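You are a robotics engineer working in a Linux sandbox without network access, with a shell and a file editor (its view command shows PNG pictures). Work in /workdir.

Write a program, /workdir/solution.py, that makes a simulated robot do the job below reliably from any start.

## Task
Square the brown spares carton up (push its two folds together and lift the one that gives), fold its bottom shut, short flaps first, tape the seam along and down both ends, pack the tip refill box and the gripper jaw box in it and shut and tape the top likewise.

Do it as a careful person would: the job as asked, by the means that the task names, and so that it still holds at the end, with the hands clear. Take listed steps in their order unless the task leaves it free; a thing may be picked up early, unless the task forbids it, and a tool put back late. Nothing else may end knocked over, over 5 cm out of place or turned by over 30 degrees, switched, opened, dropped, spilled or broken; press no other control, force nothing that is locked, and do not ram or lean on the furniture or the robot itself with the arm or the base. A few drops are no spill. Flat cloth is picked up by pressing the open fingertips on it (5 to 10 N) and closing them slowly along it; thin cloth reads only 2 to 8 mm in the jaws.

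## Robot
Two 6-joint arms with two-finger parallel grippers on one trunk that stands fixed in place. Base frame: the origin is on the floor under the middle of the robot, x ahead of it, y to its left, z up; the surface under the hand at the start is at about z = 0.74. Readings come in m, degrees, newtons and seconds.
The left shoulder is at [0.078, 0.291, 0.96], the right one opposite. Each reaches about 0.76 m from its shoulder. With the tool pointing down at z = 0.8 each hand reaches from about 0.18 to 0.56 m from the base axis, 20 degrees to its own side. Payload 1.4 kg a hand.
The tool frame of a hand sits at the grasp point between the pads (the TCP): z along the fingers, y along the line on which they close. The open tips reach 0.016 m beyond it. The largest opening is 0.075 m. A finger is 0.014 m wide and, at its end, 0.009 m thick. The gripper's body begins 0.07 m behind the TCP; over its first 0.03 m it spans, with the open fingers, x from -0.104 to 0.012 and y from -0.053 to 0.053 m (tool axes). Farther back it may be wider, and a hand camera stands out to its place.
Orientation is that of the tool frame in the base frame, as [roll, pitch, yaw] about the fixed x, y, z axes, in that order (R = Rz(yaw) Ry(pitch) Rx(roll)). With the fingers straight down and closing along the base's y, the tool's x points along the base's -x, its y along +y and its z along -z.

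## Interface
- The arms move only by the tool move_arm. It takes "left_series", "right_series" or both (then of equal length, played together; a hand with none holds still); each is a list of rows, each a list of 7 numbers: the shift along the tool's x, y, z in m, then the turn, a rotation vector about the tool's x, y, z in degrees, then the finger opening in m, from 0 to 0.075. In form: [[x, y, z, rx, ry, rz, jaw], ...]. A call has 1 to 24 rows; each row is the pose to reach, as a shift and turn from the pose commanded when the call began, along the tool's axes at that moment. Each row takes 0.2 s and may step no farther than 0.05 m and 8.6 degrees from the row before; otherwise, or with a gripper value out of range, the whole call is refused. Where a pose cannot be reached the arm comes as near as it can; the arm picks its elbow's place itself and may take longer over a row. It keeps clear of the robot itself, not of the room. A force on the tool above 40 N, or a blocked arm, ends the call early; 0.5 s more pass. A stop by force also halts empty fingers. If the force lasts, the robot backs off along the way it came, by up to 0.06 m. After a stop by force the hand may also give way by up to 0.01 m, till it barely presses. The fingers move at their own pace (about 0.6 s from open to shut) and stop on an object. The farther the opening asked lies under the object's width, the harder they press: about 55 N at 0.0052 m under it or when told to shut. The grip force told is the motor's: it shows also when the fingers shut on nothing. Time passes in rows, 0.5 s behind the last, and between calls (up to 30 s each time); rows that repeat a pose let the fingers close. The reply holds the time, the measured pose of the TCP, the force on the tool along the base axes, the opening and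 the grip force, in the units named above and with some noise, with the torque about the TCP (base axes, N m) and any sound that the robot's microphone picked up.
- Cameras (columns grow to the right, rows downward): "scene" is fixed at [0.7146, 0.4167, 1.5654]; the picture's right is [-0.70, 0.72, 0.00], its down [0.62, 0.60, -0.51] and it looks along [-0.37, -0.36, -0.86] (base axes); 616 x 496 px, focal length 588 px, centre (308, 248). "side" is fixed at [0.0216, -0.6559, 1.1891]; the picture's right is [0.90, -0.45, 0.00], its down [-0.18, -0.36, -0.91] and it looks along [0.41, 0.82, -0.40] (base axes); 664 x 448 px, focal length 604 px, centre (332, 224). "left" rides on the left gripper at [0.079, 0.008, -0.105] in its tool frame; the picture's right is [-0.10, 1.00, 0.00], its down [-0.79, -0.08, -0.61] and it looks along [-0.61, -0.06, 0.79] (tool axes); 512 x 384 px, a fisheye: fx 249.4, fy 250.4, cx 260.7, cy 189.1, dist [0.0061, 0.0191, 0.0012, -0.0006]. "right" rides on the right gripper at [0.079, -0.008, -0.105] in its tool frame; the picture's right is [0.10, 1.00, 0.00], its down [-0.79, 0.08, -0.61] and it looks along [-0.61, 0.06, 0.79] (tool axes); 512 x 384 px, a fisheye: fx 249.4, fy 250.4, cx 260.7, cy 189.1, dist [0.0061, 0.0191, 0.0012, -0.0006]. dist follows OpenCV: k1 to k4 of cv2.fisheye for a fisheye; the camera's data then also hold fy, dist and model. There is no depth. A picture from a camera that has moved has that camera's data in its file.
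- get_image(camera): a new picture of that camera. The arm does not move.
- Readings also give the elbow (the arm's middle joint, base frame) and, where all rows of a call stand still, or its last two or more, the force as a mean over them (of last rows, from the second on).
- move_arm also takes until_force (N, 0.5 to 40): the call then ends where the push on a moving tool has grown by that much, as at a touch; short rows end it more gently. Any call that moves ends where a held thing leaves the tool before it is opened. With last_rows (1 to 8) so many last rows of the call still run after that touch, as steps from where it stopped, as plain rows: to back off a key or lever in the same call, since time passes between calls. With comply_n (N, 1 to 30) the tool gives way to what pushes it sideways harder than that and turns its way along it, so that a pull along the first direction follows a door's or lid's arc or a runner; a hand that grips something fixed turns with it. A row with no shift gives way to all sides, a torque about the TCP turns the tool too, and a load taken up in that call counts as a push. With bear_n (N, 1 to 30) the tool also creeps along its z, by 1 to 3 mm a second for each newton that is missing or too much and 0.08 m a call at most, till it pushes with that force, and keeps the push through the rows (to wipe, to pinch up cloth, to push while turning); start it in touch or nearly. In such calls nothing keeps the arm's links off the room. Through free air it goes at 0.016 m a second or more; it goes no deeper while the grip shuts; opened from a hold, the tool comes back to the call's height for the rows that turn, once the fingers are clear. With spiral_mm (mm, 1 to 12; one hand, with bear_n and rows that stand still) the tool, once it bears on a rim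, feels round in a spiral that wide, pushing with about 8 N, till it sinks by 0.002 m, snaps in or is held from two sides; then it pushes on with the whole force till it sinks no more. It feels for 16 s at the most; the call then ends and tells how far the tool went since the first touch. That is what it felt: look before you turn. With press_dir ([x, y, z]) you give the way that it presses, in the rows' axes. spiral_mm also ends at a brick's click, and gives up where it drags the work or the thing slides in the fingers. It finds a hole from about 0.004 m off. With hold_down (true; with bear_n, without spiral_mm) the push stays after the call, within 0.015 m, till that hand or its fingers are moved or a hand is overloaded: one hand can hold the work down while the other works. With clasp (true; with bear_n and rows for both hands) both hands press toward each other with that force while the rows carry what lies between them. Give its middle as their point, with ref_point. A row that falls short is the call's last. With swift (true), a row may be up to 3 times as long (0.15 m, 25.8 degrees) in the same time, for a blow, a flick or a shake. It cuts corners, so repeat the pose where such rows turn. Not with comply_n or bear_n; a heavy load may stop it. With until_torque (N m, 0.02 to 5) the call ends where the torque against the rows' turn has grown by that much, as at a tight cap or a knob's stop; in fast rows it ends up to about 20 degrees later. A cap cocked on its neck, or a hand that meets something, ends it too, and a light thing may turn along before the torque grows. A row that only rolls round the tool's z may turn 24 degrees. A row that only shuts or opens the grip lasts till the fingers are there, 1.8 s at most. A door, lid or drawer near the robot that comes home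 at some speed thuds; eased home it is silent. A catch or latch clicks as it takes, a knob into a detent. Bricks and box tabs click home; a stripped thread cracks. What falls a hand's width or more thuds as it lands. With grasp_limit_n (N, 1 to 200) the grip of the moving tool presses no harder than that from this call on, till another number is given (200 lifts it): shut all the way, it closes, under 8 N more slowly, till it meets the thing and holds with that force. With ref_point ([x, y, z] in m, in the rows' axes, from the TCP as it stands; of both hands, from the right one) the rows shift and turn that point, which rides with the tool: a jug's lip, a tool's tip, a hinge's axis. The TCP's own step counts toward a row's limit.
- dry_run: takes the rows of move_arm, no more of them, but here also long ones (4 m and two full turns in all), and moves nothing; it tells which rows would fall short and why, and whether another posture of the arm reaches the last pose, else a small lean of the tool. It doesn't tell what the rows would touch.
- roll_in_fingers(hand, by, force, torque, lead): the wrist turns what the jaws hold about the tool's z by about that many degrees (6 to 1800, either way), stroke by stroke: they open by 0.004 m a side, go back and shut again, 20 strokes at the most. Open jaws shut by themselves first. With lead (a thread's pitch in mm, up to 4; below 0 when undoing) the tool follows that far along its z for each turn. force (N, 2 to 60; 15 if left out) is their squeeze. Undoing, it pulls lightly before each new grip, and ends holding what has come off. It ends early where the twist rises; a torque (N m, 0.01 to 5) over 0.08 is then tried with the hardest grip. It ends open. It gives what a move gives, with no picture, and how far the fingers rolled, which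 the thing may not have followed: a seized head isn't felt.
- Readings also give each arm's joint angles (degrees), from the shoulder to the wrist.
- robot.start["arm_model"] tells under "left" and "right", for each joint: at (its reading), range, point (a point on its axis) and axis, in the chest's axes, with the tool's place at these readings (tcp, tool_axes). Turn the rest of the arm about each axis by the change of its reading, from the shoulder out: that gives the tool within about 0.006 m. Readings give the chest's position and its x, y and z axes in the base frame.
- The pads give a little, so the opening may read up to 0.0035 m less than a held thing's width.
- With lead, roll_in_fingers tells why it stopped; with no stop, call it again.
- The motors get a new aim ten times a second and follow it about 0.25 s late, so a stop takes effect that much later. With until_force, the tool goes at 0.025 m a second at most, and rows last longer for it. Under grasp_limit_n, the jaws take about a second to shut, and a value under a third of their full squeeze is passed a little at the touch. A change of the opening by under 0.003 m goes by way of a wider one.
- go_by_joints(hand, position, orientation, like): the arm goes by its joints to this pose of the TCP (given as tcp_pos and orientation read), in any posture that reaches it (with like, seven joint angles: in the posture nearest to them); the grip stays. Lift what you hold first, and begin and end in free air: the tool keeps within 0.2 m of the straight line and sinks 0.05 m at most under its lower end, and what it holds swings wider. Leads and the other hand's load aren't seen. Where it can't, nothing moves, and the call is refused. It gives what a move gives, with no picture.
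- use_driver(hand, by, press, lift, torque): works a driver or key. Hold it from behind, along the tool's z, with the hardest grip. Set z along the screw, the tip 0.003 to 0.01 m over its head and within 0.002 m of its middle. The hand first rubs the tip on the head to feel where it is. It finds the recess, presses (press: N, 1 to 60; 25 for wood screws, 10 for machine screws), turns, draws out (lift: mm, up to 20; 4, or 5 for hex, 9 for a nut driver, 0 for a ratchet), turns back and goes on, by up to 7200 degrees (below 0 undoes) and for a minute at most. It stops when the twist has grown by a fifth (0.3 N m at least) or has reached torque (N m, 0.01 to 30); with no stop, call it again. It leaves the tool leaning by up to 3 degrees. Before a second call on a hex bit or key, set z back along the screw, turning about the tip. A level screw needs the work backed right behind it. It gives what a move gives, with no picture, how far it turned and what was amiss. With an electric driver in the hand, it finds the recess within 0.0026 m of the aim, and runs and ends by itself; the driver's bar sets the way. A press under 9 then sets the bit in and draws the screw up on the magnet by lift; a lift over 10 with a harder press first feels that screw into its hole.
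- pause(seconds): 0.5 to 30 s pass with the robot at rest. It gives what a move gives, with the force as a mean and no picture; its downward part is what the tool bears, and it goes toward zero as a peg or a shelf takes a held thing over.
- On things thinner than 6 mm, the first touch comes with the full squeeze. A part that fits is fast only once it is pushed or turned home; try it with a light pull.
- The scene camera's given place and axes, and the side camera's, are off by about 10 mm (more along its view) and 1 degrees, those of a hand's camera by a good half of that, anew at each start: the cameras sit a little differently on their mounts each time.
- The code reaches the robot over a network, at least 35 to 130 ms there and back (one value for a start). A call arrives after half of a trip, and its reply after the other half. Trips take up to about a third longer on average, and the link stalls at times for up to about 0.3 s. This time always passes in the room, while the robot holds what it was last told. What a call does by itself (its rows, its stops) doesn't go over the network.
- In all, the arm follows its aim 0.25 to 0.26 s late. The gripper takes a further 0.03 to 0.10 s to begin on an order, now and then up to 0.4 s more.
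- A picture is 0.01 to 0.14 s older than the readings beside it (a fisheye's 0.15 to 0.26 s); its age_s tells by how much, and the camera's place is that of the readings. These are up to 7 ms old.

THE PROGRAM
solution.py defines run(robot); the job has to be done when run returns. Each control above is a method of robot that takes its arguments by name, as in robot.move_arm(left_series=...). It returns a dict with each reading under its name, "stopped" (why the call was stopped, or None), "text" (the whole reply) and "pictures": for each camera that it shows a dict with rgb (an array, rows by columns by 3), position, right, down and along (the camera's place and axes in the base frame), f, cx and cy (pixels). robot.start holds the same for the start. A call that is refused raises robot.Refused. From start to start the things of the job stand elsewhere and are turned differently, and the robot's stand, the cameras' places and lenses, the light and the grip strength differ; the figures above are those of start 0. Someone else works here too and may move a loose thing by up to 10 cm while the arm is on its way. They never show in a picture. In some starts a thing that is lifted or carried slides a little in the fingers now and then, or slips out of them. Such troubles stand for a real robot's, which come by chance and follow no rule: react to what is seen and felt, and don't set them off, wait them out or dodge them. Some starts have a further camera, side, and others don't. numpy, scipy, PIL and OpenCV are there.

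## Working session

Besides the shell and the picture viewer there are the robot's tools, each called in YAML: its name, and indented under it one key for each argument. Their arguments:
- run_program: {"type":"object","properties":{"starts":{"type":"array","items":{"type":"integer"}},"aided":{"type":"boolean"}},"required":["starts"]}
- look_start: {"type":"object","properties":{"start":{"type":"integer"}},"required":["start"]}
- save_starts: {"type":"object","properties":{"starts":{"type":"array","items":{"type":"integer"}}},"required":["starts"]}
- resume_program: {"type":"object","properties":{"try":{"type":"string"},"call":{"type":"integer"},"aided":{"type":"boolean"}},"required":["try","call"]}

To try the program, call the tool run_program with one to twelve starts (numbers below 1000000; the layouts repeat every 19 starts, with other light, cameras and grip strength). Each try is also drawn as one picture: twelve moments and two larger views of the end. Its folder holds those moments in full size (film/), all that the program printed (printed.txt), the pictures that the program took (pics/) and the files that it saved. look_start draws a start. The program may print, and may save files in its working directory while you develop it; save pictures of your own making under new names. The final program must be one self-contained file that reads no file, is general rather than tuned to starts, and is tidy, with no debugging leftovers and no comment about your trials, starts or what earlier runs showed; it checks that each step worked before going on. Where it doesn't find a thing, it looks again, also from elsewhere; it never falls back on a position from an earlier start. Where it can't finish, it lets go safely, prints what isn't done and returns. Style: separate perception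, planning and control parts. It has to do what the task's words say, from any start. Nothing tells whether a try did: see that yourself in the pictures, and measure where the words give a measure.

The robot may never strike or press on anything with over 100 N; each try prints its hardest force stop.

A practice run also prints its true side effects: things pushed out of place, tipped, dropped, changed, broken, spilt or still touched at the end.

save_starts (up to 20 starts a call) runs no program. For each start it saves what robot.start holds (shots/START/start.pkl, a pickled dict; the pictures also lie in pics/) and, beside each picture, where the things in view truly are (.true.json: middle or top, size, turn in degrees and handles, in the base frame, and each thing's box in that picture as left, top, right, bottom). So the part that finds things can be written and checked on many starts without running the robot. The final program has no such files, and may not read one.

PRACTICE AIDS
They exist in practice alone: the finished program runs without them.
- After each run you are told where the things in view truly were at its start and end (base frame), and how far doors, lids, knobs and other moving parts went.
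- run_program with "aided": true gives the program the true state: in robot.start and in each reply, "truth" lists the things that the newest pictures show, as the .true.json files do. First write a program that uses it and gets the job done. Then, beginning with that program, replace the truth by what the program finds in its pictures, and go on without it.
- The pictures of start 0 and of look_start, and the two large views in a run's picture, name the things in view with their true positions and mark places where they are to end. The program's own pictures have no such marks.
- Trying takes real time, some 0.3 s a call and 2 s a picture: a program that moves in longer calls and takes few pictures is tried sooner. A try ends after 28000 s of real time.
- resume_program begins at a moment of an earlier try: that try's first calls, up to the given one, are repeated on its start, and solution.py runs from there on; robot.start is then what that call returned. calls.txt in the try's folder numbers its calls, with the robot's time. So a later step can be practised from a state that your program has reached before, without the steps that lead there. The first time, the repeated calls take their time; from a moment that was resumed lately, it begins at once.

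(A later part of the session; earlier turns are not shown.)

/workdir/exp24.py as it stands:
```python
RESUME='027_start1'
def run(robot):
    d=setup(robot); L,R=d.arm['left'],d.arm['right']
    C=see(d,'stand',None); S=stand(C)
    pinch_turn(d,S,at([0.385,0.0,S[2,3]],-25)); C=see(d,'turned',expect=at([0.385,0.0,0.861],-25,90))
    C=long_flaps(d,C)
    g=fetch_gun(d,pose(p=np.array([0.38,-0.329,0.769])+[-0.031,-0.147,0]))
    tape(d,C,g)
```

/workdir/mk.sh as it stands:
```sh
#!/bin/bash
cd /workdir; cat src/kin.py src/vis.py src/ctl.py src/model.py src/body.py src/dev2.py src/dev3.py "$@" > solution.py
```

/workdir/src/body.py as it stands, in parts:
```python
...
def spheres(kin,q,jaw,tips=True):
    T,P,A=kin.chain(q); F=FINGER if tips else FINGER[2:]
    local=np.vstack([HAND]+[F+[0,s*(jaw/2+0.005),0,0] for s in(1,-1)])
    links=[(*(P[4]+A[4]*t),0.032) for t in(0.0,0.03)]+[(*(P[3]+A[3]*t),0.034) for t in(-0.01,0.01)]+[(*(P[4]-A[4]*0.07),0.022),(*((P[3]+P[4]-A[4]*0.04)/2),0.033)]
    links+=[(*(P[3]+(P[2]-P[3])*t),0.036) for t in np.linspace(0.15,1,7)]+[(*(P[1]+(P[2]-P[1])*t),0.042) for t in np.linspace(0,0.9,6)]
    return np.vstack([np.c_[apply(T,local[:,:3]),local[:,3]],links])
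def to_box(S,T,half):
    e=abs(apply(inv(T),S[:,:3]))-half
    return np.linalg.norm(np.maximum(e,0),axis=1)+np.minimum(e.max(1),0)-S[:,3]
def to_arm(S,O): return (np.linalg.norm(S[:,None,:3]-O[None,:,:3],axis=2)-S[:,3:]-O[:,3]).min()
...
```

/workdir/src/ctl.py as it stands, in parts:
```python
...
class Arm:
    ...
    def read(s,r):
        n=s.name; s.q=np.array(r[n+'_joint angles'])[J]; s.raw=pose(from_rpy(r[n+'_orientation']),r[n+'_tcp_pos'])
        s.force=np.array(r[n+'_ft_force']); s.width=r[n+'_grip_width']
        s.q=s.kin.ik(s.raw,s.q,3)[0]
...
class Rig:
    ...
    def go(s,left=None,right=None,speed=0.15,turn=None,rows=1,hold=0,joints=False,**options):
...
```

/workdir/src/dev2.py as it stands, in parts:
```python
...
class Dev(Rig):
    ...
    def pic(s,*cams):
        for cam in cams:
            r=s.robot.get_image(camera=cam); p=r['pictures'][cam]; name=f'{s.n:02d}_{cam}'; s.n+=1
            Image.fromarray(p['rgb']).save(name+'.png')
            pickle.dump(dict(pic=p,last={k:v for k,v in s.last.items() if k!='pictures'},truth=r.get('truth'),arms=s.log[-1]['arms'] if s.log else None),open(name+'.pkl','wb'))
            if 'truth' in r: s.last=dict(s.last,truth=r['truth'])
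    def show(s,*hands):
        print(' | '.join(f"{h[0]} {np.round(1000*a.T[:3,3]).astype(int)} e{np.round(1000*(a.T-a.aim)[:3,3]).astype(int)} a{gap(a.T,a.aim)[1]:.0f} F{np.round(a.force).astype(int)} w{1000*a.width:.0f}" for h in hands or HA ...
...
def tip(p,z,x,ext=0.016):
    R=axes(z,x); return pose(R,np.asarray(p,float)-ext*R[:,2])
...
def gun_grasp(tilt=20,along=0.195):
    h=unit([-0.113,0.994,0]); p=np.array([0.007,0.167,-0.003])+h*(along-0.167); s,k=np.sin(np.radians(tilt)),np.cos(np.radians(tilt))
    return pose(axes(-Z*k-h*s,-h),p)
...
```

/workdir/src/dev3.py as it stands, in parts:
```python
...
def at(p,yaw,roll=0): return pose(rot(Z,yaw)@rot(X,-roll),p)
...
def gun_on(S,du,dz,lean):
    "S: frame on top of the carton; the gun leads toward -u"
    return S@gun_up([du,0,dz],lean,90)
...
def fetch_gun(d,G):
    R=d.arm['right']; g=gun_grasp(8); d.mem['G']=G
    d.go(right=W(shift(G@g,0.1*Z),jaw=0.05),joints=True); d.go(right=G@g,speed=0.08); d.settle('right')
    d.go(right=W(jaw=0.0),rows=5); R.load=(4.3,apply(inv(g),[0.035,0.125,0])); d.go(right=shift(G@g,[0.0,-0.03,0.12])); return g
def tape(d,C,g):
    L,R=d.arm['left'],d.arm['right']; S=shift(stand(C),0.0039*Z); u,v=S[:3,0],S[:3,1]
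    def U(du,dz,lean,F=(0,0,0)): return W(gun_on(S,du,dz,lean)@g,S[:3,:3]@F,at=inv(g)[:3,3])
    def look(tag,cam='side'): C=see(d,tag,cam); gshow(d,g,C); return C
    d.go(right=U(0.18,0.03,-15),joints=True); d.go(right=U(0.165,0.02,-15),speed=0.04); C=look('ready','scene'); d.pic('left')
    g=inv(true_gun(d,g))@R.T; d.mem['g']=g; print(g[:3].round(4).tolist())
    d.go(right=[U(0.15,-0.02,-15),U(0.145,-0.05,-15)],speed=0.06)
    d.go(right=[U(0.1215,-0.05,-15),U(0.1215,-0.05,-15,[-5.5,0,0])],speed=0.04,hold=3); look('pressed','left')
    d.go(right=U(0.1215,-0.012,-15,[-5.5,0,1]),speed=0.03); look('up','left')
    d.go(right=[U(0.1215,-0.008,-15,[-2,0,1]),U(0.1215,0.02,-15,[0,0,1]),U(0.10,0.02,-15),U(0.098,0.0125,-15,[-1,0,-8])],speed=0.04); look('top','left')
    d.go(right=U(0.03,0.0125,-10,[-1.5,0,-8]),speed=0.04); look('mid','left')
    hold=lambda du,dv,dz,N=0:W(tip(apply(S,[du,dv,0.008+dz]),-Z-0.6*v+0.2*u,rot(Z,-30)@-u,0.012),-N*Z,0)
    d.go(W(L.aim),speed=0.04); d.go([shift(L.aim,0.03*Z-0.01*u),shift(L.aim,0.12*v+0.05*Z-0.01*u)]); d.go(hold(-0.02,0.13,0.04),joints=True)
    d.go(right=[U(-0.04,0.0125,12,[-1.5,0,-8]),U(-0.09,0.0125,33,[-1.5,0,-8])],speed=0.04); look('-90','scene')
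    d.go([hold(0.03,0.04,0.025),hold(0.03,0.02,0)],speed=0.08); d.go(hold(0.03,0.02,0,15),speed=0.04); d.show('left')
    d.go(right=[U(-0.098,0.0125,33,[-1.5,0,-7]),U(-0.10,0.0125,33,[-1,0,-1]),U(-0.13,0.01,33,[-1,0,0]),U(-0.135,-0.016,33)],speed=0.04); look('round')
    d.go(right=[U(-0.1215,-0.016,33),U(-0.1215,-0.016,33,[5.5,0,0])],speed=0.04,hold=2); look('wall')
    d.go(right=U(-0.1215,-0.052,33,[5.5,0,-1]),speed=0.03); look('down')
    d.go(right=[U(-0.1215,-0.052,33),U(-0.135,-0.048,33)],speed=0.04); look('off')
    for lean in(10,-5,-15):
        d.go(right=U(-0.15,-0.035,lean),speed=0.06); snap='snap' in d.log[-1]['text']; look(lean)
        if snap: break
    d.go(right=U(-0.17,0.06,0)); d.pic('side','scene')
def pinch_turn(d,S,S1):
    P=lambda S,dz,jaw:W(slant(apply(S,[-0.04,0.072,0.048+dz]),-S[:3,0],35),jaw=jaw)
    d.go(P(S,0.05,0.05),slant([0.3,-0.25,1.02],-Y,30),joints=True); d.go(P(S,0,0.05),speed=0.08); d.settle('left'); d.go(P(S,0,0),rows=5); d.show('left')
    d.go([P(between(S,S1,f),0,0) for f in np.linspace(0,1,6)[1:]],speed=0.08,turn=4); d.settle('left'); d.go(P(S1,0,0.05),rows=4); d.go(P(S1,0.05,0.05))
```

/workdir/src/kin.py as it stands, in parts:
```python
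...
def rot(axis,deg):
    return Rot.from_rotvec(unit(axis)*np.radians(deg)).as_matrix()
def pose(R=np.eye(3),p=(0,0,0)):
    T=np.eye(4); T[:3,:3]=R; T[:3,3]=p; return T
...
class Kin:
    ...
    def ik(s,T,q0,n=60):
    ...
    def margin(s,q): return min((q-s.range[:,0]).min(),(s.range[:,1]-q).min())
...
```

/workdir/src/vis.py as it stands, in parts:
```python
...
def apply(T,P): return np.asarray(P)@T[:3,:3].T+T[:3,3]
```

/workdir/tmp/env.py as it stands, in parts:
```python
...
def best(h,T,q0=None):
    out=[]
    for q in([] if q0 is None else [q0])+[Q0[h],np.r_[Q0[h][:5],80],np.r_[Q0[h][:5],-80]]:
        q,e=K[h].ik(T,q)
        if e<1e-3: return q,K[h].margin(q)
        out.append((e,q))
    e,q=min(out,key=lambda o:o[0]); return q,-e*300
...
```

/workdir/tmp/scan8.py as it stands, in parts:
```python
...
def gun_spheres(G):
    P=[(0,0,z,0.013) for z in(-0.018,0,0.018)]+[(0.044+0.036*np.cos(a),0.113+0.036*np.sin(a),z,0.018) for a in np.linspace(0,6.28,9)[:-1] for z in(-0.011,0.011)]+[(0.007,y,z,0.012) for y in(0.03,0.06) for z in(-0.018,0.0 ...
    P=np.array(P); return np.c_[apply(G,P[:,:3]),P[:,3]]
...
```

```bash
cd /workdir; cat src/kin.py src/vis.py src/ctl.py src/model.py src/body.py src/dev2.py; cat mock.py; cat tmp/env.py; cat tmp/scan11.py
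```

```text
import numpy as np
from scipy.spatial.transform import Rotation as Rot

def unit(v):
    v=np.asarray(v,float); return v/np.linalg.norm(v)
def rot(axis,deg):
    return Rot.from_rotvec(unit(axis)*np.radians(deg)).as_matrix()
def pose(R=np.eye(3),p=(0,0,0)):
    T=np.eye(4); T[:3,:3]=R; T[:3,3]=p; return T
def inv(T):
    return pose(T[:3,:3].T,-T[:3,:3].T@T[:3,3])
def rotvec(R): return Rot.from_matrix(R).as_rotvec()
def rpy(R): return Rot.from_matrix(R).as_euler('xyz',degrees=True)
def from_rpy(a): return Rot.from_euler('xyz',a,degrees=True).as_matrix()
def axes(z,x):
    z=unit(z); x=np.asarray(x,float); x=unit(x-z*(x@z)); return np.column_stack([x,np.cross(z,x),z])
J=[0,1,3,4,5,6]
class Kin:
    def __init__(s,model,chest):
        s.at=np.array(model['at'])[J]; s.range=np.array(model['range'])[J]
        s.point=np.array(model['point'])[J]+chest; s.axis=np.array([unit(a) for a in np.array(model['axis'])[J]])
        A=np.array(model['tool_axes']); s.tool=pose(axes(A[2],A[0]),np.array(model['tcp'])+chest)
        s.K=[np.array([[0,-a[2],a[1]],[a[2],0,-a[0]],[-a[1],a[0],0]]) for a in s.axis]
    def chain(s,q):
        R=np.eye(3);p=np.zeros(3);P=[];A=[]
        for i in range(6):
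            P.append(R@s.point[i]+p);A.append(R@s.axis[i])
            t=np.radians(q[i]-s.at[i]);K=s.K[i];r=np.eye(3)+np.sin(t)*K+(1-np.cos(t))*K@K
            p=p+R@(s.point[i]-r@s.point[i]);R=R@r
        return pose(R,p)@s.tool,np.array(P),np.array(A)
    def fk(s,q): return s.chain(q)[0]
    def jac(s,q):
        T,P,A=s.chain(q); return T,np.vstack([np.cross(A,T[:3,3]-P).T,A.T])
    def ik(s,T,q0,n=60):
        q=np.array(q0,float)
        for _ in range(n):
            F,Jm=s.jac(q); e=np.r_[T[:3,3]-F[:3,3],0.2*rotvec(T[:3,:3]@F[:3,:3].T)]
            if np.linalg.norm(e)<1e-4: break
            Jm[3:]*=0.2
            d=np.degrees(np.linalg.solve(Jm.T@Jm+1e-4*np.eye(6),Jm.T@e)); d*=min(1,20/max(abs(d).max(),1e-9))
            q=np.clip(q+d,s.range[:,0],s.range[:,1])
        return q,np.linalg.norm(e)
    def margin(s,q): return min((q-s.range[:,0]).min(),(s.range[:,1]-q).min())
    def solve(s,T,q0):
        tries=[]
        for seed in(q0,[20,10,110,30,90,0],[20,10,110,30,90,80],[20,10,110,30,90,-80]):
            q,miss=s.ik(T,seed); tries.append((miss,q))
            if miss<1e-3: return q,s.margin(q)
        miss,q=min(tries,key=lambda t:t[0]); return q,-300*miss
import cv2
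class Cam:
    def __init__(s,p,T=None):
        s.rgb=p['rgb']; s.fx=p['f']; s.fy=p.get('fy',p['f']); s.c=np.array([p['cx'],p['cy']]); s.k=np.array(p['dist']) if 'dist' in p else None
        s.T=pose(axes(p['along'],p['right']),p['position']) if T is None else T
    def project(s,P,T=None):
        T=s.T if T is None else T
        X=(np.atleast_2d(P)-T[:3,3])@T[:3,:3]
        if s.k is None: n=X[:,:2]/np.maximum(X[:,2:],1e-3)
        else:
            r=np.hypot(X[:,0],X[:,1])+1e-12; t=np.minimum(np.arctan2(r,X[:,2]),1.7); t2=t*t
            n=X[:,:2]*(t*(1+t2*(s.k[0]+t2*(s.k[1]+t2*(s.k[2]+t2*s.k[3]))))/r)[:,None]
        return n*[s.fx,s.fy]+s.c
    def rays(s,px,T=None):
        T=s.T if T is None else T
        n=(np.atleast_2d(px)-s.c)/[s.fx,s.fy]
        if s.k is None: X=np.c_[n,np.ones(len(n))]; X/=np.linalg.norm(X,axis=1)[:,None]
        else:
            r=np.hypot(n[:,0],n[:,1])+1e-12; t=r.copy()
            for _ in range(8): t2=t*t; t=r/(1+t2*(s.k[0]+t2*(s.k[1]+t2*(s.k[2]+t2*s.k[3]))))
            X=np.c_[n*(np.sin(t)/r)[:,None],np.cos(t)]
        return X@T[:3,:3].T
    def on_plane(s,px,z,T=None):
        T=s.T if T is None else T
        d=s.rays(px,T); return T[:3,3]+d*((z-T[2,3])/d[:,2])[:,None]
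def sample(img,px):
    from scipy.ndimage import map_coordinates
    return map_coordinates(img,[px[...,1],px[...,0]],order=1,mode='nearest')
def twist(x): return pose(Rot.from_rotvec(x[3:6]).as_matrix(),x[:3])
def apply(T,P): return np.asarray(P)@T[:3,:3].T+T[:3,3]
HANDS=('left','right')
STIFFNESS=np.array([75.,85,80,10,12,10])
FRICTION=np.array([0.35,1.1,1.0,1.35,1.15,1.35])
BACKLASH=np.array([0.15,0,0,0.5,0.35,0.65])
class W:
    """A waypoint: tool pose, force to exert (at a point given in tool axes) and jaw opening."""
    def __init__(s,T=None,F=(0,0,0),jaw=None,at=(0,0,0.012),M=(0,0,0)):
        s.T=T; s.F=np.asarray(F,float); s.jaw=jaw; s.at=np.asarray(at,float); s.M=np.asarray(M,float)
def between(A,B,f):
    return pose(A[:3,:3]@Rot.from_rotvec(f*rotvec(A[:3,:3].T@B[:3,:3])).as_matrix(),A[:3,3]+f*(B[:3,3]-A[:3,3]))
def gap(A,B): return np.linalg.norm(A[:3,3]-B[:3,3]),np.degrees(np.linalg.norm(rotvec(A[:3,:3].T@B[:3,:3])))
class Arm:
    def __init__(s,name,kin,reply):
        s.name=name; s.kin=kin; s.offset=np.zeros(6); s.load=(0,np.zeros(3)); s.read(reply); s.jaw=min(0.075,s.width); s.resync()
    def read(s,r):
        n=s.name; s.q=np.array(r[n+'_joint angles'])[J]; s.raw=pose(from_rpy(r[n+'_orientation']),r[n+'_tcp_pos'])
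        s.force=np.array(r[n+'_ft_force']); s.width=r[n+'_grip_width']
        s.q=s.kin.ik(s.raw,s.q,3)[0]
    @property
    def T(s): return s.kin.fk(s.q+s.offset-BACKLASH*s.way)
    def resync(s):
        s.way=np.zeros(6); s.cmd=s.raw.copy(); s.aim=s.T; s.q_aim=s.q.copy(); s.wrench=np.zeros(6); s.trim=np.zeros(6)
    def command(s,T,wrench):
        q,miss=s.kin.ik(T,s.q_aim+s.offset); q=q-s.offset
        s.way=np.clip(s.way+(q-s.q_aim)/0.4,-1,1); s.q_aim=q; s.aim=T; s.wrench=wrench; s.miss=max(s.miss,miss)
        lift=np.array([0,0,s.load[0]]); wrench=wrench+np.r_[lift,np.cross(T[:3,:3]@s.load[1],lift)]
        bend=np.degrees(s.kin.jac(q)[1].T@wrench/STIFFNESS)
        return s.kin.fk(np.clip(q+bend+(FRICTION+BACKLASH)*s.way+s.trim,s.kin.range[:,0]+2,s.kin.range[:,1]-2))
class Rig:
    def __init__(s,robot,start=None):
        s.robot=robot; s.last=robot.start; start=start or robot.start
        s.arm={h:Arm(h,Kin(start['arm_model'][h],np.array(start['chest position'])),s.last) for h in HANDS}
    def take(s,reply):
        s.last=reply
        for a in s.arm.values(): a.read(reply)
    def go(s,left=None,right=None,speed=0.15,turn=None,rows=1,hold=0,joints=False,**options):
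        paths={h:[w if isinstance(w,W) else W(w) for w in (p if isinstance(p,list) else [p])] for h,p in(('left',left),('right',right)) if p is not None}
        step=0.2*speed; turn=turn or min(6.0,max(2.0,200*step)); plan={h:[] for h in paths}
        for h in paths: s.arm[h].miss=0
        for i in range(max(map(len,paths.values()))):
            legs={}; goal={}; n=rows
            for h,p in paths.items():
                a=s.arm[h]; w=p[min(i,len(p)-1)]; T=a.aim if w.T is None else w.T
                wrench=np.r_[w.F,np.cross(T[:3,:3]@w.at,w.F)+w.M]; legs[h]=(a.aim,T,a.wrench,wrench); d,r=gap(a.aim,T)
                n=max(n,int(np.ceil(d/step-0.01)),int(np.ceil(r/turn-0.01)),int(np.ceil(np.linalg.norm((wrench-a.wrench)[:3])/4)))
                if joints: goal[h]=a.kin.solve(T,a.q_aim+a.offset)[0]; n=max(n,int(abs(goal[h]-a.q_aim-a.offset).max()/turn)+1)
                if w.jaw is not None: a.jaw=w.jaw
                if d>0.004 or r>2: a.trim=np.zeros(6)
            for h,(A,B,wa,wb) in legs.items():
                a=s.arm[h]; way=[between(A,B,k/n) for k in range(1,n+1)]
                if joints:
                    q0=a.q_aim+a.offset; way=[a.kin.fk(q0+(goal[h]-q0)*k/n) for k in range(1,n)]+[B]
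                plan[h]+=[(a.command(T,wa+(wb-wa)*(k+1)/n),a.jaw) for k,T in enumerate(way)]
        for h in plan:
            plan[h]+=[plan[h][-1]]*hold
            if s.arm[h].miss>0.004: print('out of reach',h,round(s.arm[h].miss,3),s.arm[h].q_aim.round())
        return s.play(plan,**options)
    def play(s,plan,**options):
        fine={h:[] for h in plan}; before={h:s.arm[h].cmd for h in plan}
        for i in range(len(next(iter(plan.values())))):
            n=max(int(max(d/0.047,r/8.2))+1 for d,r in(gap(before[h],plan[h][i][0]) for h in plan))
            for h in plan:
                T,jaw=plan[h][i]; fine[h]+=[(between(before[h],T,k/n),jaw) for k in range(1,n+1)]; before[h]=T
        total=len(next(iter(fine.values())))
        for i in range(0,total,24):
            series={}
            for h in fine:
                back=inv(s.arm[h].cmd)
                series[h+'_series']=[[*map(float,(back@T)[:3,3]),*map(float,np.degrees(rotvec((back@T)[:3,:3]))),float(jaw)] for T,jaw in fine[h][i:i+24]]
                s.arm[h].cmd=fine[h][i:i+24][-1][0]
            reply=s.robot.move_arm(**series,**options)
            if reply['stopped'] or 'out of reach' in reply['text']:
                print('STOP',(reply['stopped'] or '')[:200])
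                for h in HANDS: s.arm[h].read(reply); s.arm[h].resync()
                s.take(reply)
                if not reply['stopped']:
                    for h in HANDS: s.anchor(h)
                return False
            s.take(reply)
        return True
    def anchor(s,h):
        a=s.arm[h]; a.resync(); a.miss=0; a.cmd=a.command(a.aim,a.wrench)
        try: s.take(s.robot.go_by_joints(hand=h,position=[*map(float,a.cmd[:3,3])],orientation=[*map(float,rpy(a.cmd[:3,:3]))],like=[*map(float,np.insert(a.q,2,0))]))
        except s.robot.Refused: a.cmd=a.raw.copy()
    def settle(s,*hands,tol=0.002,tries=3):
        for _ in range(tries):
            off=[h for h in hands if gap(s.arm[h].T@pose(p=(0,0,0.014)),s.arm[h].aim@pose(p=(0,0,0.014)))[0]>tol]
            if not off: return
            plan={}
            for h in off:
                a=s.arm[h]; e=a.q_aim-a.q+BACKLASH*a.way; move=abs(e)>[0.12,0.15,0.15,0.3,0.3,0.6]
                a.trim=np.where(move,np.where(np.sign(e)*a.way>0.9,a.trim+0.7*e,0),a.trim); a.way=np.where(move,np.sign(e),a.way)
                plan[h]=[(a.command(a.aim,a.wrench),a.jaw)]
            s.play(plan)
    def pause(s,t): s.take(s.robot.pause(seconds=t))
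TABLE=0.74
LONG,WIDE,BOARD,FLAP,SLOT=0.21,0.14,0.0039,0.0712,0.003
SIDES=('front','right','back','left'); ENDS={'bottom':-1,'top':1}
RIM={'front':0.0507,'back':0.0507,'left':0.0468,'right':0.0468}
class Carton:
    """Axes: x along the long walls to the right wall, y to the top end, z from the front wall to the back wall."""
    def __init__(s,T,wall=90.,flaps=None):
        s.T=T; s.wall=wall; s.flaps={(e,n):0. for e in ENDS for n in SIDES}; s.flaps.update(flaps or {})
    def side(s,n):
        "middle of the inner face, direction along it, outward normal, half length (carton axes)"
        a=np.radians(s.wall); w=np.array([np.cos(a),0,np.sin(a)]); X=np.array([1.,0,0]); k=1 if n in('back','right') else -1
        if n in('front','back'): return k*w*WIDE/2,X,np.array([0,0,k*1.]),LONG/2
        return k*X*LONG/2,w,k*np.array([w[2],0,-w[0]]),WIDE/2
    def panels(s):
        "name -> middle of the inner face, two half axes, outward normal (carton axes)"
        out={}; Y=np.array([0,1.,0])
        for n in SIDES:
            m,t,o,h=s.side(n); out['wall',n]=(m,t*h,Y*RIM[n],o)
            for e,k in ENDS.items():
                f=np.radians(s.flaps[e,n]); d=k*Y*np.cos(f)-o*np.sin(f)
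                out[e,n]=(m+k*Y*RIM[n]+d*FLAP/2,t*(h-SLOT),d*FLAP/2,o*np.cos(f)+k*Y*np.sin(f))
        return out
def _hand_spheres():
    plate=[(x,y,-0.07,0.011) for x in np.linspace(-0.085,0.002,5) for y in np.linspace(-0.043,0.043,5)]
    motor=[(-0.044,0,z,0.031) for z in(-0.105,-0.13,-0.155,-0.18)]+[(-0.083,0,-0.09,0.016)]
    camera=[(0.083,0,-0.11,0.021),(0.05,0,-0.115,0.008),(0.03,0,-0.117,0.008),(0.01,0,-0.12,0.008)]
    finger=[(x,0,z,0.005) for x,z in((0.002,0.011),(-0.002,0.011),(0.003,-0.005),(0.004,-0.02),(0.005,-0.035),(0.006,-0.05),(-0.013,-0.002),(-0.027,-0.016),(-0.043,-0.03),(-0.062,-0.043),(-0.085,-0.053),(-0.02,-0.035),(-0.04,-0.05))]
    return np.array(plate+motor+camera),np.array(finger)
HAND,FINGER=_hand_spheres()
def spheres(kin,q,jaw,tips=True):
    T,P,A=kin.chain(q); F=FINGER if tips else FINGER[2:]
    local=np.vstack([HAND]+[F+[0,s*(jaw/2+0.005),0,0] for s in(1,-1)])
    links=[(*(P[4]+A[4]*t),0.032) for t in(0.0,0.03)]+[(*(P[3]+A[3]*t),0.034) for t in(-0.01,0.01)]+[(*(P[4]-A[4]*0.07),0.022),(*((P[3]+P[4]-A[4]*0.04)/2),0.033)]
    links+=[(*(P[3]+(P[2]-P[3])*t),0.036) for t in np.linspace(0.15,1,7)]+[(*(P[1]+(P[2]-P[1])*t),0.042) for t in np.linspace(0,0.9,6)]
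    return np.vstack([np.c_[apply(T,local[:,:3]),local[:,3]],links])
def to_box(S,T,half):
    e=abs(apply(inv(T),S[:,:3]))-half
    return np.linalg.norm(np.maximum(e,0),axis=1)+np.minimum(e.max(1),0)-S[:,3]
def to_arm(S,O): return (np.linalg.norm(S[:,None,:3]-O[None,:,:3],axis=2)-S[:,3:]-O[:,3]).min()
def carton_boxes(C):
    return {k:(C.T@pose(np.c_[unit(a),unit(b),o],m+o*BOARD/2),np.array([np.linalg.norm(a),np.linalg.norm(b),BOARD/2])) for k,(m,a,b,o) in C.panels().items()}
import pickle,time,glob,copy
from PIL import Image
np.set_printoptions(precision=3,suppress=True,linewidth=170)
KEEP=('cmd','aim','q_aim','way','wrench','trim','jaw','offset','load')
class Dev(Rig):
    def __init__(s,robot):
        Rig.__init__(s,robot,robot.start if 'arm_model' in robot.start else pickle.load(open('/workdir/shots/0/start.pkl','rb'))); s.log=[]; s.n=0; s.mem={}
        if s.last['t']>0:
            e=[e for e in pickle.load(open(f'/workdir/runs/{RESUME}/log.pkl','rb')) if e['t']<=s.last['t']+0.45][-1]
            for h in HANDS: s.arm[h].__dict__.update(e['arms'][h])
            s.mem=e['mem']; s.log=[e]
    def take(s,r):
        Rig.take(s,r)
        s.log.append(dict(arms={h:{k:copy.copy(getattr(s.arm[h],k)) for k in KEEP} for h in HANDS},mem=copy.deepcopy(s.mem),cmd={h:s.arm[h].aim for h in HANDS},**{k:v for k,v in r.items() if k!='pictures'})); pickle.dump(s.log,open('log.pkl','wb'))
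        x=[l for l in r['text'].split('\n') if not l.startswith(('left_','right_','chest','t:','left joints','right joints','stop','stops so'))]
        if x: print(x)
    def pic(s,*cams):
        for cam in cams:
            r=s.robot.get_image(camera=cam); p=r['pictures'][cam]; name=f'{s.n:02d}_{cam}'; s.n+=1
            Image.fromarray(p['rgb']).save(name+'.png')
            pickle.dump(dict(pic=p,last={k:v for k,v in s.last.items() if k!='pictures'},truth=r.get('truth'),arms=s.log[-1]['arms'] if s.log else None),open(name+'.pkl','wb'))
            if 'truth' in r: s.last=dict(s.last,truth=r['truth'])
    def show(s,*hands):
        print(' | '.join(f"{h[0]} {np.round(1000*a.T[:3,3]).astype(int)} e{np.round(1000*(a.T-a.aim)[:3,3]).astype(int)} a{gap(a.T,a.aim)[1]:.0f} F{np.round(a.force).astype(int)} w{1000*a.width:.0f}" for h in hands or HANDS for a in [s.arm[h]]))
def down(x,y,z,yaw=0,pitch=0,roll=0):
    return pose(rot([0,0,1],yaw)@rot([0,1,0],-pitch)@rot([1,0,0],roll)@np.diag([-1.,1,-1]),[x,y,z])
def tr(r): return {t['name'].replace('brown spares carton','c').strip():t for t in r.get('truth',[])}
def cstate(r,tag=''):
    t=tr(r); s=tag
    if 'c' in t: s+=f" C{t['c']['centre']} y{t['c']['yaw']:.0f} t{t['c']['tilt']}"
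    for n in('right wall','left wall'):
        if 'c '+n in t: s+=f" {n[0]}w{t['c '+n]['now']:.0f}"
    for e in('bottom','top'):
        s+=' '+e[0].upper()+':'+','.join(f"{n[0]}{t[k]['now']:.0f}" for n in('left','right','front','back') for k in [f'c {n} {e} flap'] if k in t)
    print(s)
def gstate(r,tag=''):
    g=tr(r).get('blue tape gun'); print(tag,'gun',{k:v for k,v in g.items() if k in('centre','yaw','tilt','handles','size')} if g else None,[ (n,t) for n,t in tr(r).items() if 'tape' in n and n!='blue tape gun'])
def shift(T,d): 
    T=T.copy(); T[:3,3]+=d; return T
def tip(p,z,x,ext=0.016):
    R=axes(z,x); return pose(R,np.asarray(p,float)-ext*R[:,2])
Z=np.array([0,0,1.])
def txt(r): print([l for l in r['text'].split('\n') if not l.startswith(('left','right','chest','t:'))])
def gun_grasp(tilt=20,along=0.195):
    h=unit([-0.113,0.994,0]); p=np.array([0.007,0.167,-0.003])+h*(along-0.167); s,k=np.sin(np.radians(tilt)),np.cos(np.radians(tilt))
    return pose(axes(-Z*k-h*s,-h),p)
def gun_up(p,lean=0,yaw=0):
    "roller at p, leading toward +y (yaw 0); lean>0: handle toward leading side"
    return pose(rot(Z,yaw)@rot([1,0,0],-lean)@np.column_stack([[0,-1,0],[0,0,1],[-1,0,0]]),p)
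OFFSETS={1:([1,-.1,.7,-1.4,2.1,-1.8],[-.3,1.2,-1,2,1.6,-.7]),12:([.1,.1,.7,-.4,1,-1.6],[.3,.8,-.3,-.4,1.2,-2.4])}
def true_carton(r,old=None):
    t=tr(r); C=Carton(np.eye(4),old.wall if old else 2.,old.flaps if old else None); P=[];Q=[]
    for n in('left','right'):
        if f'c {n} wall' in t: C.wall=t[f'c {n} wall']['now']
    if 'c back wall' in t: C.wall=180-t['c back wall']['now']
    for k in C.flaps:
        if f'c {k[1]} {k[0]} flap' in t: C.flaps[k]=t[f'c {k[1]} {k[0]} flap']['now']
    for k,(m,a,b,o) in C.panels().items():
        name='c' if k==('wall','front') else f'c {k[1]} wall' if k[0]=='wall' else f'c {k[1]} {k[0]} flap'
        if name in t: P.append(m+o*BOARD/2); Q.append(t[name]['centre'])
    if len(P)<3: print('few parts',len(P)); return old
    P=np.array(P);Q=np.array(Q); R=Rot.align_vectors(Q-Q.mean(0),P-P.mean(0))[0].as_matrix(); C.T=pose(R,Q.mean(0)-R@P.mean(0)); C.err=abs(apply(C.T,P)-Q).max()
    return C
def cshow(C,tag=''):
    R=C.T[:3,:3]; print(tag,np.round(1000*C.T[:3,3]).astype(int),f"yaw{np.degrees(np.arctan2(R[1,0],R[0,0])):.0f} uz{R[2,0]:.2f} v{np.round(R[:,1],2)} wall{C.wall:.0f}",*[e[0].upper()+':'+','.join(f'{n[0]}{C.flaps[e,n]:.0f}' for n in SIDES) for e in ENDS])
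def see(d,tag='',cam='scene'):
    if cam: d.pic(cam)
    old=d.mem.get('C'); C=true_carton(d.last,Carton(*old) if old else None); d.mem['C']=(C.T,C.wall,dict(C.flaps)); cshow(C,tag)
    if d.log: d.log[-1]['mem']=copy.deepcopy(d.mem); pickle.dump(d.log,open('log.pkl','wb'))
    return C
import sys,os,runpy,copy; sys.path.insert(0,'/workdir/src')
from kin import *; from util import *
exec(open('/workdir/src/vis.py').read()+open('/workdir/src/body.py').read())
class Mock:
    class Refused(Exception): pass
    def __init__(s,i):
        s.start=load(i); s.start['truth']=list(truth(i).values())
        if len(sys.argv)>2:
            L=pickle.load(open(f'/workdir/runs/{sys.argv[2]}/log.pkl','rb')); e=[e for e in L if len(sys.argv)<4 or e['t']<=float(sys.argv[3])+0.05][-1]; s.start.update({k:v for k,v in e.items() if k not in('arms','mem','cmd')})
        s.cur=dict(s.start); s.n=0
        s.k={h:Kin(s.start['arm_model'][h],np.array(s.start['chest position'])) for h in('left','right')}
        s.cmd={h:pose(from_rpy(s.start[h+'_orientation']),s.start[h+'_tcp_pos']) for h in s.k}
        if len(sys.argv)>2: s.cmd={h:e['arms'][h]['cmd'] for h in s.k}
    def move_arm(s,**kw):
        s.cur=dict(s.cur,pictures={}); s.n+=1
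        track={h:[(np.array(s.cur[h+'_joint angles'])[J],s.cur[h+'_grip_width'])] for h in s.k}
        for h in s.k:
            rows=kw.get(h+'_series')
            if not rows: continue
            q=np.array(s.cur[h+'_joint angles'])[J]; P=np.eye(4); worst=0
            for r in rows:
                D=pose(Rot.from_rotvec(r[3:6],degrees=True).as_matrix(),r[:3]); E=inv(P)@D; P=D
                if np.linalg.norm(E[:3,3])>0.05 or np.degrees(np.linalg.norm(rotvec(E[:3,:3])))>8.6: print('MOCK row too long',s.n)
                q,e=s.k[h].ik(s.cmd[h]@D,q); worst=max(worst,e); track[h].append((q,r[6]))
            lowest=s.k[h].margin(q)
            if worst>2e-3: print('MOCK unreachable',s.n,h,round(worst,3),q.round())
            s.cmd[h]=T=s.cmd[h]@D
            s.cur.update({h+'_tcp_pos':list(T[:3,3]),h+'_orientation':list(rpy(T[:3,:3])),h+'_joint angles':list(np.insert(q,2,0)),h+'_grip_width':r[6]})
        SS=[[spheres(s.k[h],*track[h][min(i,len(track[h])-1)]) for h in s.k] for i in range(1,max(map(len,track.values())))]
        g=[to_arm(*p) for p in SS]
        if min(g)<0.008: print('MOCK arms',s.n,'row',np.argmin(g),'of',len(g),round(min(g),3))
        g=[to_box(np.vstack([a[:-6],b[:-6]]),pose(p=[0.0,0,0.83]),np.array([0.14,0.5,0.04])).min() for a,b in SS]
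        if min(g)<0.008: print('MOCK plate',s.n,round(min(g),3))
        s.cur['t']+=0.5+0.2*len(rows or kw['left_series']); return s.cur
    def get_image(s,camera): return dict(s.cur,pictures={camera:s.start['pictures'][camera]})
    def go_by_joints(s,hand,position,orientation,like): s.cmd[hand]=pose(from_rpy(orientation),position); return s.cur
    def pause(s,seconds): return s.cur
os.makedirs('/tmp/mock',exist_ok=True); os.chdir('/tmp/mock')
m=Mock(int(sys.argv[1])); runpy.run_path('/workdir/solution.py')['run'](m); print('mock ok',m.n,m.cur['t'])
import sys,pickle,glob; sys.path.insert(0,'/workdir'); sys.path.insert(0,'/workdir/src')
exec(''.join(open('/workdir/src/'+f).read() for f in('kin.py','vis.py','ctl.py','model.py','body.py','dev2.py','dev3.py')))
from util import load,truth,sheet
S0=load(0); K={h:Kin(S0['arm_model'][h],np.array(S0['chest position'])) for h in HANDS}
Q0={h:np.array(S0[h+'_joint angles'])[J] for h in HANDS}
def best(h,T,q0=None):
    out=[]
    for q in([] if q0 is None else [q0])+[Q0[h],np.r_[Q0[h][:5],80],np.r_[Q0[h][:5],-80]]:
        q,e=K[h].ik(T,q)
        if e<1e-3: return q,K[h].margin(q)
        out.append((e,q))
    e,q=min(out,key=lambda o:o[0]); return q,-e*300
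def clear(h,T,jaw,C,q0=None):
    q,m=best(h,T,q0); S=spheres(K[h],q,jaw,False); dd={k:to_box(S,*b).min() for k,b in carton_boxes(C).items()}; k=min(dd,key=dd.get)
    return q,m,spheres(K[h],q,jaw),f"m{m:.0f} {1000*dd[k]:.0f}{k[0][0]}{k[1][0]}"
def draw(items,C=None,path='/workdir/tmp/a.png',boxes=()):
    "items: list of (list of sphere sets, carton)"
    from PIL import ImageDraw
    ims=[]
    for Ss,C in items:
      for a,b,sa in((1,0,-1),(0,2,1),(1,2,-1)):
        im=Image.new('RGB',(420,360),'white'); d=ImageDraw.Draw(im); o={0:0.33,1:0,2:1.02}
        px=lambda p:(210+sa*(p[a]-o[a])*560,180-(p[b]-o[b])*560)
        for T,half in list(carton_boxes(C).values())+list(boxes):
            V=apply(T,[[x*half[0],y*half[1],0] for x,y in((1,1),(1,-1),(-1,-1),(-1,1))]); d.polygon([px(p) for p in V],outline='brown')
        for S,c in zip(Ss,('red','blue','green')):
            for s in S: x,y=px(s); r=s[3]*560; d.ellipse([x-r,y-r,x+r,y+r],outline=c)
        ims.append(im)
    sheet(ims,path,3 if len(items)<3 else 6)
exec(open('/workdir/tmp/scan8.py').read().split('for cx,cy')[0])
POLE=np.array([(-0.035,0,z,0.03) for z in np.arange(0.87,1.4,0.03)])
for tilt in(8,-5):
 g=gun_grasp(tilt,0.19)
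 for cx,cy,yaw in((0.40,-0.03,-35),(0.42,-0.03,-30),(0.40,-0.03,-30),(0.41,0.0,-25),(0.41,-0.06,-35),(0.41,-0.08,-40)):
  for top in(0.916,0.849):
    S=at([cx,cy,top],yaw); u,v=S[:3,0],S[:3,1]
    poses=[gun_on(S,*p) for p in((0.15,-0.05,-12),(0.12,0.03,-12),(-0.10,0.0125,40),(-0.135,-0.01,50),(-0.13,-0.055,50))]
    sol=[best('right',G@g) for G in poses]; obst=[np.vstack([spheres(K['right'],q,0.02),gun_spheres(G)]) for (q,m),G in zip(sol,poses)]
    plate=min(to_box(np.vstack([o[:len(o)-29-6],o[-29:]]),pose(p=[0.0,0,0.82]),np.array([0.165,0.45,0.04])).min() for o in obst); pole=min(to_arm(o,POLE) for o in obst)
    res=[]
    for du in(-0.03,0,0.03):
      for dv in(0.02,0.04):
        for tv in(0.3,0.6):
          for tu in(0,0.3):
              T=tip(apply(S,[du,dv,0.008]),-Z-tv*v+tu*u,rot(Z,-30)@-u,0.012); q,e=K['left'].ik(T,[-20,30,70,50,90,0],25); m=K['left'].margin(q)
              if e>1e-3 or m<10 or q[2]<55: continue
              Sp=spheres(K['left'],q,0); res.append((min(to_arm(Sp,o) for o in obst[2:]),du,dv,tv,tu,round(m),round(q[2])))
    res.sort(reverse=True); r2=[r for r in res if r[2]==0.02]
    print(tilt,cx,cy,yaw,top,[round(m) for q,m in sol],[round(q[2]) for q,m in sol],f'plate{1000*plate:.0f} pole{1000*pole:.0f}',[(round(1000*r[0]),*r[1:]) for r in res[:1]+r2[:1]])
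```

```bash
cd /workdir; cat tmp/scan8.py | head -8; cat > tmp/scan12.py <<'E'
exec(open('/workdir/tmp/scan8.py').read().split('for cx,cy')[0])
POLE=np.array([(-0.035,0,z,0.03) for z in np.arange(0.87,1.4,0.03)])
for tilt,al in((8,0.19),(8,0.215),(15,0.19),(22,0.19),(22,0.21),(30,0.19)):
 g=gun_grasp(tilt,al)
 for cx,cy,yaw in((0.40,-0.03,-30),(0.42,-0.03,-30),(0.40,-0.06,-35)):
  for top in(0.916,0.849):
    S=at([cx,cy,top],yaw); u,v=S[:3,0],S[:3,1]
    poses=[gun_on(S,*p) for p in((0.15,-0.05,-15),(0.12,0.03,-15),(-0.10,0.0125,40),(-0.135,-0.01,47),(-0.125,-0.052,47))]
    sol=[best('right',G@g) for G in poses]; obst=[np.vstack([spheres(K['right'],q,0.02),gun_spheres(G)]) for (q,m),G in zip(sol,poses)]
    pl=[to_box(np.vstack([o[:len(o)-29-6],o[-29:]]),pose(p=[0.0,0,0.82]),np.array([0.165,0.45,0.04])) for o in obst]; i=np.argmin([p.min() for p in pl]); pole=min(to_arm(o,POLE) for o in obst)
    res=[]
    for du in(0,0.03):
      for dv in(0.02,):
        for tv in(0.6,):
          for tu in(0,0.3):
              T=tip(apply(S,[du,dv,0.008]),-Z-tv*v+tu*u,rot(Z,-30)@-u,0.012); q,e=K['left'].ik(T,[-20,30,70,50,90,0],25); m=K['left'].margin(q)
              if e>1e-3 or m<10 or q[2]<50: continue
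              Sp=spheres(K['left'],q,0); res.append((min(to_arm(Sp,o) for o in obst[2:]),du,dv,tv,tu,round(m),round(q[2])))
    res.sort(reverse=True)
    print(tilt,al,cx,cy,yaw,top,[round(m) for q,m in sol],[round(q[2]) for q,m in sol],f'plate{1000*pl[i].min():.0f}#{pl[i].argmin()} pole{1000*pole:.0f}',[(round(1000*r[0]),*r[1:]) for r in res[:1]])
E
python3 tmp/scan12.py
```

```text
exec(open('/workdir/tmp/env.py').read())
g=gun_grasp(8)
def gun_spheres(G):
    P=[(0,0,z,0.013) for z in(-0.018,0,0.018)]+[(0.044+0.036*np.cos(a),0.113+0.036*np.sin(a),z,0.018) for a in np.linspace(0,6.28,9)[:-1] for z in(-0.011,0.011)]+[(0.007,y,z,0.012) for y in(0.03,0.06) for z in(-0.018,0.018)]+[(0,y,0,0.018) for y in np.linspace(0.17,0.28,6)]
    P=np.array(P); return np.c_[apply(G,P[:,:3]),P[:,3]]
for cx,cy,yaw in((0.398,-0.015,-42),(0.37,0.0,-45),(0.37,0.03,-45),(0.37,0.0,-55),(0.37,0.03,-60),(0.35,0.03,-60),(0.37,0.0,-70),(0.38,0.0,-90)):
  for top in(0.916,0.849):
    S=at([cx,cy,top],yaw); u,v=S[:3,0],S[:3,1]
8 0.19 0.4 -0.03 -30 0.916 [31, 34, 38, 37, 31] [94, 86, 137, 138, 144] plate76#30 pole8 [(48, 0.03, 0.02, 0.6, 0.3, 26, 55)]
8 0.19 0.4 -0.03 -30 0.849 [31, 34, 28, 28, 15] [102, 99, 147, 145, 148] plate9#30 pole9 [(52, 0.03, 0.02, 0.6, 0.3, 40, 68)]
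8 0.19 0.42 -0.03 -30 0.916 [31, 33, 39, 36, 31] [87, 80, 136, 139, 144] plate77#30 pole28 [(42, 0, 0.02, 0.6, 0.3, 28, 61)]
8 0.19 0.42 -0.03 -30 0.849 [31, 33, 29, 28, 14] [95, 93, 146, 145, 148] plate13#30 pole28 [(45, 0.03, 0.02, 0.6, 0.3, 36, 59)]
8 0.19 0.4 -0.06 -35 0.916 [31, 34, 38, 37, 31] [100, 93, 137, 138, 144] plate76#30 pole11 [(39, 0, 0.02, 0.6, 0.3, 26, 57)]
8 0.19 0.4 -0.06 -35 0.849 [31, 34, 27, 29, 15] [108, 105, 148, 145, 148] plate9#30 pole11 [(42, 0, 0.02, 0.6, 0.3, 40, 69)]
8 0.215 0.4 -0.03 -30 0.916 [31, 33, 43, 41, 35] [89, 79, 132, 134, 140] plate85#85 pole-8 [(48, 0.03, 0.02, 0.6, 0.3, 26, 55)]
8 0.215 0.4 -0.03 -30 0.849 [31, 33, 32, 33, 21] [98, 94, 143, 141, 145] plate24#30 pole-10 [(52, 0.03, 0.02, 0.6, 0.3, 40, 68)]
8 0.215 0.42 -0.03 -30 0.916 [31, 33, 43, 41, 34] [82, 73, 132, 134, 141] plate91#30 pole11 [(42, 0, 0.02, 0.6, 0.3, 28, 61)]
8 0.215 0.42 -0.03 -30 0.849 [31, 33, 32, 33, 20] [92, 88, 143, 142, 145] plate24#30 pole10 [(45, 0.03, 0.02, 0.6, 0.3, 36, 59)]
8 0.215 0.4 -0.06 -35 0.916 [31, 33, 42, 41, 35] [95, 86, 133, 133, 140] plate89#85 pole-5 [(39, 0, 0.02, 0.6, 0.3, 26, 57)]
8 0.215 0.4 -0.06 -35 0.849 [31, 33, 32, 34, 21] [105, 100, 143, 141, 145] plate24#30 pole-6 [(42, 0, 0.02, 0.6, 0.3, 40, 69)]
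15 0.19 0.4 -0.03 -30 0.916 [33, 35, 45, 42, 37] [84, 74, 130, 132, 138] plate85#85 pole-1 [(48, 0.03, 0.02, 0.6, 0.3, 26, 55)]
15 0.19 0.4 -0.03 -30 0.849 [33, 35, 34, 36, 29] [94, 90, 141, 139, 143] plate18#30 pole-2 [(52, 0.03, 0.02, 0.6, 0.3, 40, 68)]
15 0.19 0.42 -0.03 -30 0.916 [33, 35, 45, 43, 36] [77, 67, 130, 132, 139] plate85#30 pole19 [(42, 0, 0.02, 0.6, 0.3, 28, 61)]
15 0.19 0.42 -0.03 -30 0.849 [33, 35, 34, 35, 28] [88, 83, 141, 140, 144] plate18#30 pole18 [(45, 0.03, 0.02, 0.6, 0.3, 36, 59)]
15 0.19 0.4 -0.06 -35 0.916 [33, 35, 45, 38, 37] [91, 81, 130, 131, 138] plate85#30 pole3 [(39, 0, 0.02, 0.6, 0.3, 26, 57)]
15 0.19 0.4 -0.06 -35 0.849 [33, 35, 34, 36, 30] [101, 96, 141, 139, 143] plate18#30 pole2 [(42, 0, 0.02, 0.6, 0.3, 40, 69)]
22 0.19 0.4 -0.03 -30 0.916 [36, 38, 47, 36, 37] [72, 59, 123, 124, 131] plate85#85 pole-5 [(48, 0.03, 0.02, 0.6, 0.3, 26, 55)]
22 0.19 0.4 -0.03 -30 0.849 [36, 38, 41, 36, 37] [85, 79, 134, 133, 138] plate27#30 pole-4 [(52, 0.03, 0.02, 0.6, 0.3, 40, 68)]
22 0.19 0.42 -0.03 -30 0.916 [36, 38, 51, 39, 41] [64, 49, 123, 125, 132] plate94#30 pole14 [(42, 0, 0.02, 0.6, 0.3, 28, 61)]
22 0.19 0.42 -0.03 -30 0.849 [36, 38, 41, 39, 37] [78, 71, 134, 133, 138] plate27#30 pole15 [(45, 0.03, 0.02, 0.6, 0.3, 36, 59)]
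22 0.19 0.4 -0.06 -35 0.916 [36, 38, 43, 33, 34] [80, 68, 123, 123, 131] plate89#85 pole2 [(39, 0, 0.02, 0.6, 0.3, 26, 57)]
22 0.19 0.4 -0.06 -35 0.849 [36, 38, 41, 33, 34] [92, 86, 134, 132, 137] plate27#30 pole3 [(42, 0, 0.02, 0.6, 0.3, 40, 69)]
22 0.21 0.4 -0.03 -30 0.916 [36, 38, 45, 34, 35] [66, 49, 119, 120, 128] plate85#85 pole-13 [(48, 0.03, 0.02, 0.6, 0.3, 26, 55)]
22 0.21 0.4 -0.03 -30 0.849 [36, 38, 44, 34, 35] [81, 73, 131, 129, 134] plate38#96 pole-13 [(52, 0.03, 0.02, 0.6, 0.3, 40, 68)]
22 0.21 0.42 -0.03 -30 0.916 [36, 34, 48, 37, 39] [57, 36, 119, 121, 128] plate96#85 pole4 [(42, 0, 0.02, 0.6, 0.3, 28, 61)]
22 0.21 0.42 -0.03 -30 0.849 [36, 37, 44, 37, 38] [73, 65, 131, 130, 135] plate39#30 pole4 [(45, 0.03, 0.02, 0.6, 0.3, 36, 59)]
22 0.21 0.4 -0.06 -35 0.916 [36, 38, 41, 31, 32] [75, 60, 118, 119, 127] plate89#85 pole-5 [(39, 0, 0.02, 0.6, 0.3, 26, 57)]
22 0.21 0.4 -0.06 -35 0.849 [36, 38, 41, 31, 32] [89, 81, 130, 128, 133] plate39#30 pole-5 [(42, 0, 0.02, 0.6, 0.3, 40, 69)]
30 0.19 0.4 -0.03 -30 0.916 [40, 24, 42, 31, 32] [55, 32, 113, 114, 122] plate85#85 pole-8 [(48, 0.03, 0.02, 0.6, 0.3, 26, 55)]
30 0.19 0.4 -0.03 -30 0.849 [40, 42, 42, 31, 32] [73, 64, 125, 123, 129] plate38#96 pole-9 [(52, 0.03, 0.02, 0.6, 0.3, 40, 68)]
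30 0.19 0.42 -0.03 -30 0.916 [38, -2, 45, 34, 35] [43, 7, 113, 115, 123] plate96#85 pole8 [(42, 0, 0.02, 0.6, 0.3, 28, 61)]
30 0.19 0.42 -0.03 -30 0.849 [40, 42, 45, 34, 35] [64, 54, 125, 124, 130] plate39#30 pole7 [(45, 0.03, 0.02, 0.6, 0.3, 36, 59)]
30 0.19 0.4 -0.06 -35 0.916 [41, 30, 39, 28, 29] [66, 48, 113, 112, 121] plate89#85 pole-2 [(39, 0, 0.02, 0.6, 0.3, 26, 57)]
30 0.19 0.4 -0.06 -35 0.849 [41, 42, 39, 28, 29] [81, 72, 125, 122, 128] plate39#30 pole-3 [(42, 0, 0.02, 0.6, 0.3, 40, 69)]
```

```bash
cd /workdir; python3 - <<'E'
s=open('src/dev3.py').read()
s=s.replace("g=gun_grasp(8); d.mem['G']=G","g=gun_grasp(12,0.19); d.mem['G']=G")
a=s.index("    d.go(right=[U(-0.04,0.0125,12"); b=s.index("def pinch_turn")
s=s[:a]+'''    K=47
    d.go(right=[U(-0.04,0.0125,18,[-1.5,0,-8]),U(-0.09,0.0125,K,[-1.5,0,-8])],speed=0.04); look('-90','scene')
    d.go([hold(0.02,0.04,0.025),hold(0.02,0.02,0)],speed=0.08); d.go(hold(0.02,0.02,0,15),speed=0.04); d.show('left')
    d.go(right=[U(-0.105,0.0125,K,[-1.5,0,-7]),U(-0.108,0.0125,K,[-1,0,-1])],speed=0.04); look('end')
    d.go(right=[U(-0.13,0.01,K,[-1,0,0]),U(-0.132,-0.014,K)],speed=0.04); look('round')
    d.go(right=[U(-0.1215,-0.014,K),U(-0.1215,-0.014,K,[5.5,0,0])],speed=0.04,hold=2); look('wall')
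    d.go(right=U(-0.1215,-0.052,K,[5.5,0,-1]),speed=0.03); look('down')
    for lean in(38,30,20):
        d.go(right=U(-0.1215,-0.052,lean,[4,0,0]),speed=0.04); snap='snap' in d.log[-1]['text']; look(lean)
        if snap: break
    d.go(right=[U(-0.1215,-0.052,lean),U(-0.14,-0.048,lean)],speed=0.04); look('off')
    d.go(right=[U(-0.16,0.03,10),U(-0.16,0.08,0)]); d.pic('side','scene','left')
'''+s[b:]
open('src/dev3.py','w').write(s)
E
sed -e 's/0.385,0.0,S\[2,3\]\],-25/0.42,-0.025,S[2,3]],-34/; s/0.385,0.0,0.861\],-25/0.42,-0.025,0.861],-30/' exp24.py > exp25.py; ./mk.sh exp25.py; python3 mock.py 1 027_start1 | grep -v 'yaw-\|^l \| gun \|heard'; grep -n . runs/027_start1/calls.txt | tail -3
```

```text
[[0.1105, -0.9936, 0.0235, 0.0044], [-0.9719, -0.113, -0.2066, 0.1899], [0.2079, 0.0, -0.9781, -0.003]]
out of reach left 0.03 [ 16.  54.  28.  89.  56. -35.]
out of reach left 0.026 [ 30.  58.  31.  80.  58. -20.]
mock ok 65 276.99999999999983
74:74 146.4 s get_image
75:75 167.3 s pause
76:76 167.4 s get_image
```

```bash
cd /workdir; python3 mock.py 1 027_start1 | grep -v ' gun \|heard' | cut -c1-100
```

```text
l [425  50 965] e[-2  0 -3] a3 F[0 0 0] w0
l [332  39 873] e[-32  32 -57] a14 F[0 0 0] w37
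[[0.1105, -0.9936, 0.0235, 0.0044], [-0.9719, -0.113, -0.2066, 0.1899], [0.2079, 0.0, -0.9781, -0.00
out of reach left 0.03 [ 16.  54.  28.  89.  56. -35.]
out of reach left 0.026 [ 30.  58.  31.  80.  58. -20.]
l [448   8 881] e[  0  19 -53] a9 F[0 0 0] w0
mock ok 65 276.99999999999983
```

```bash
cd /workdir; sed -i 's/shift(L.aim,0.12\*v+0.05\*Z-0.01\*u)\]); d.go(hold(-0.02,0.13,0.04),joints=True)/shift(L.aim,0.08*v+0.03*Z-0.03*u)]); d.go(hold(-0.04,0.09,0.025),joints=True)/; s/d.go(\[hold(0.02,0.04,0.025),hold(0.02,0.02,0)\]/d.go([hold(0.01,0.04,0.015),hold(0.01,0.02,0)]/; s/d.go(hold(0.02,0.02,0,15)/d.go(hold(0.01,0.02,0,15)/' src/dev3.py; ./mk.sh exp25.py; python3 mock.py 1 027_start1 | grep -v ' gun \|heard' | cut -c1-100
```

```text
l [425  50 965] e[-2  0 -3] a3 F[0 0 0] w0
l [332  39 873] e[-32  32 -57] a14 F[0 0 0] w37
[[0.1105, -0.9936, 0.0235, 0.0044], [-0.9719, -0.113, -0.2066, 0.1899], [0.2079, 0.0, -0.9781, -0.00
l [438  13 882] e[ -2  20 -52] a9 F[0 0 0] w0
mock ok 65 275.39999999999986
```

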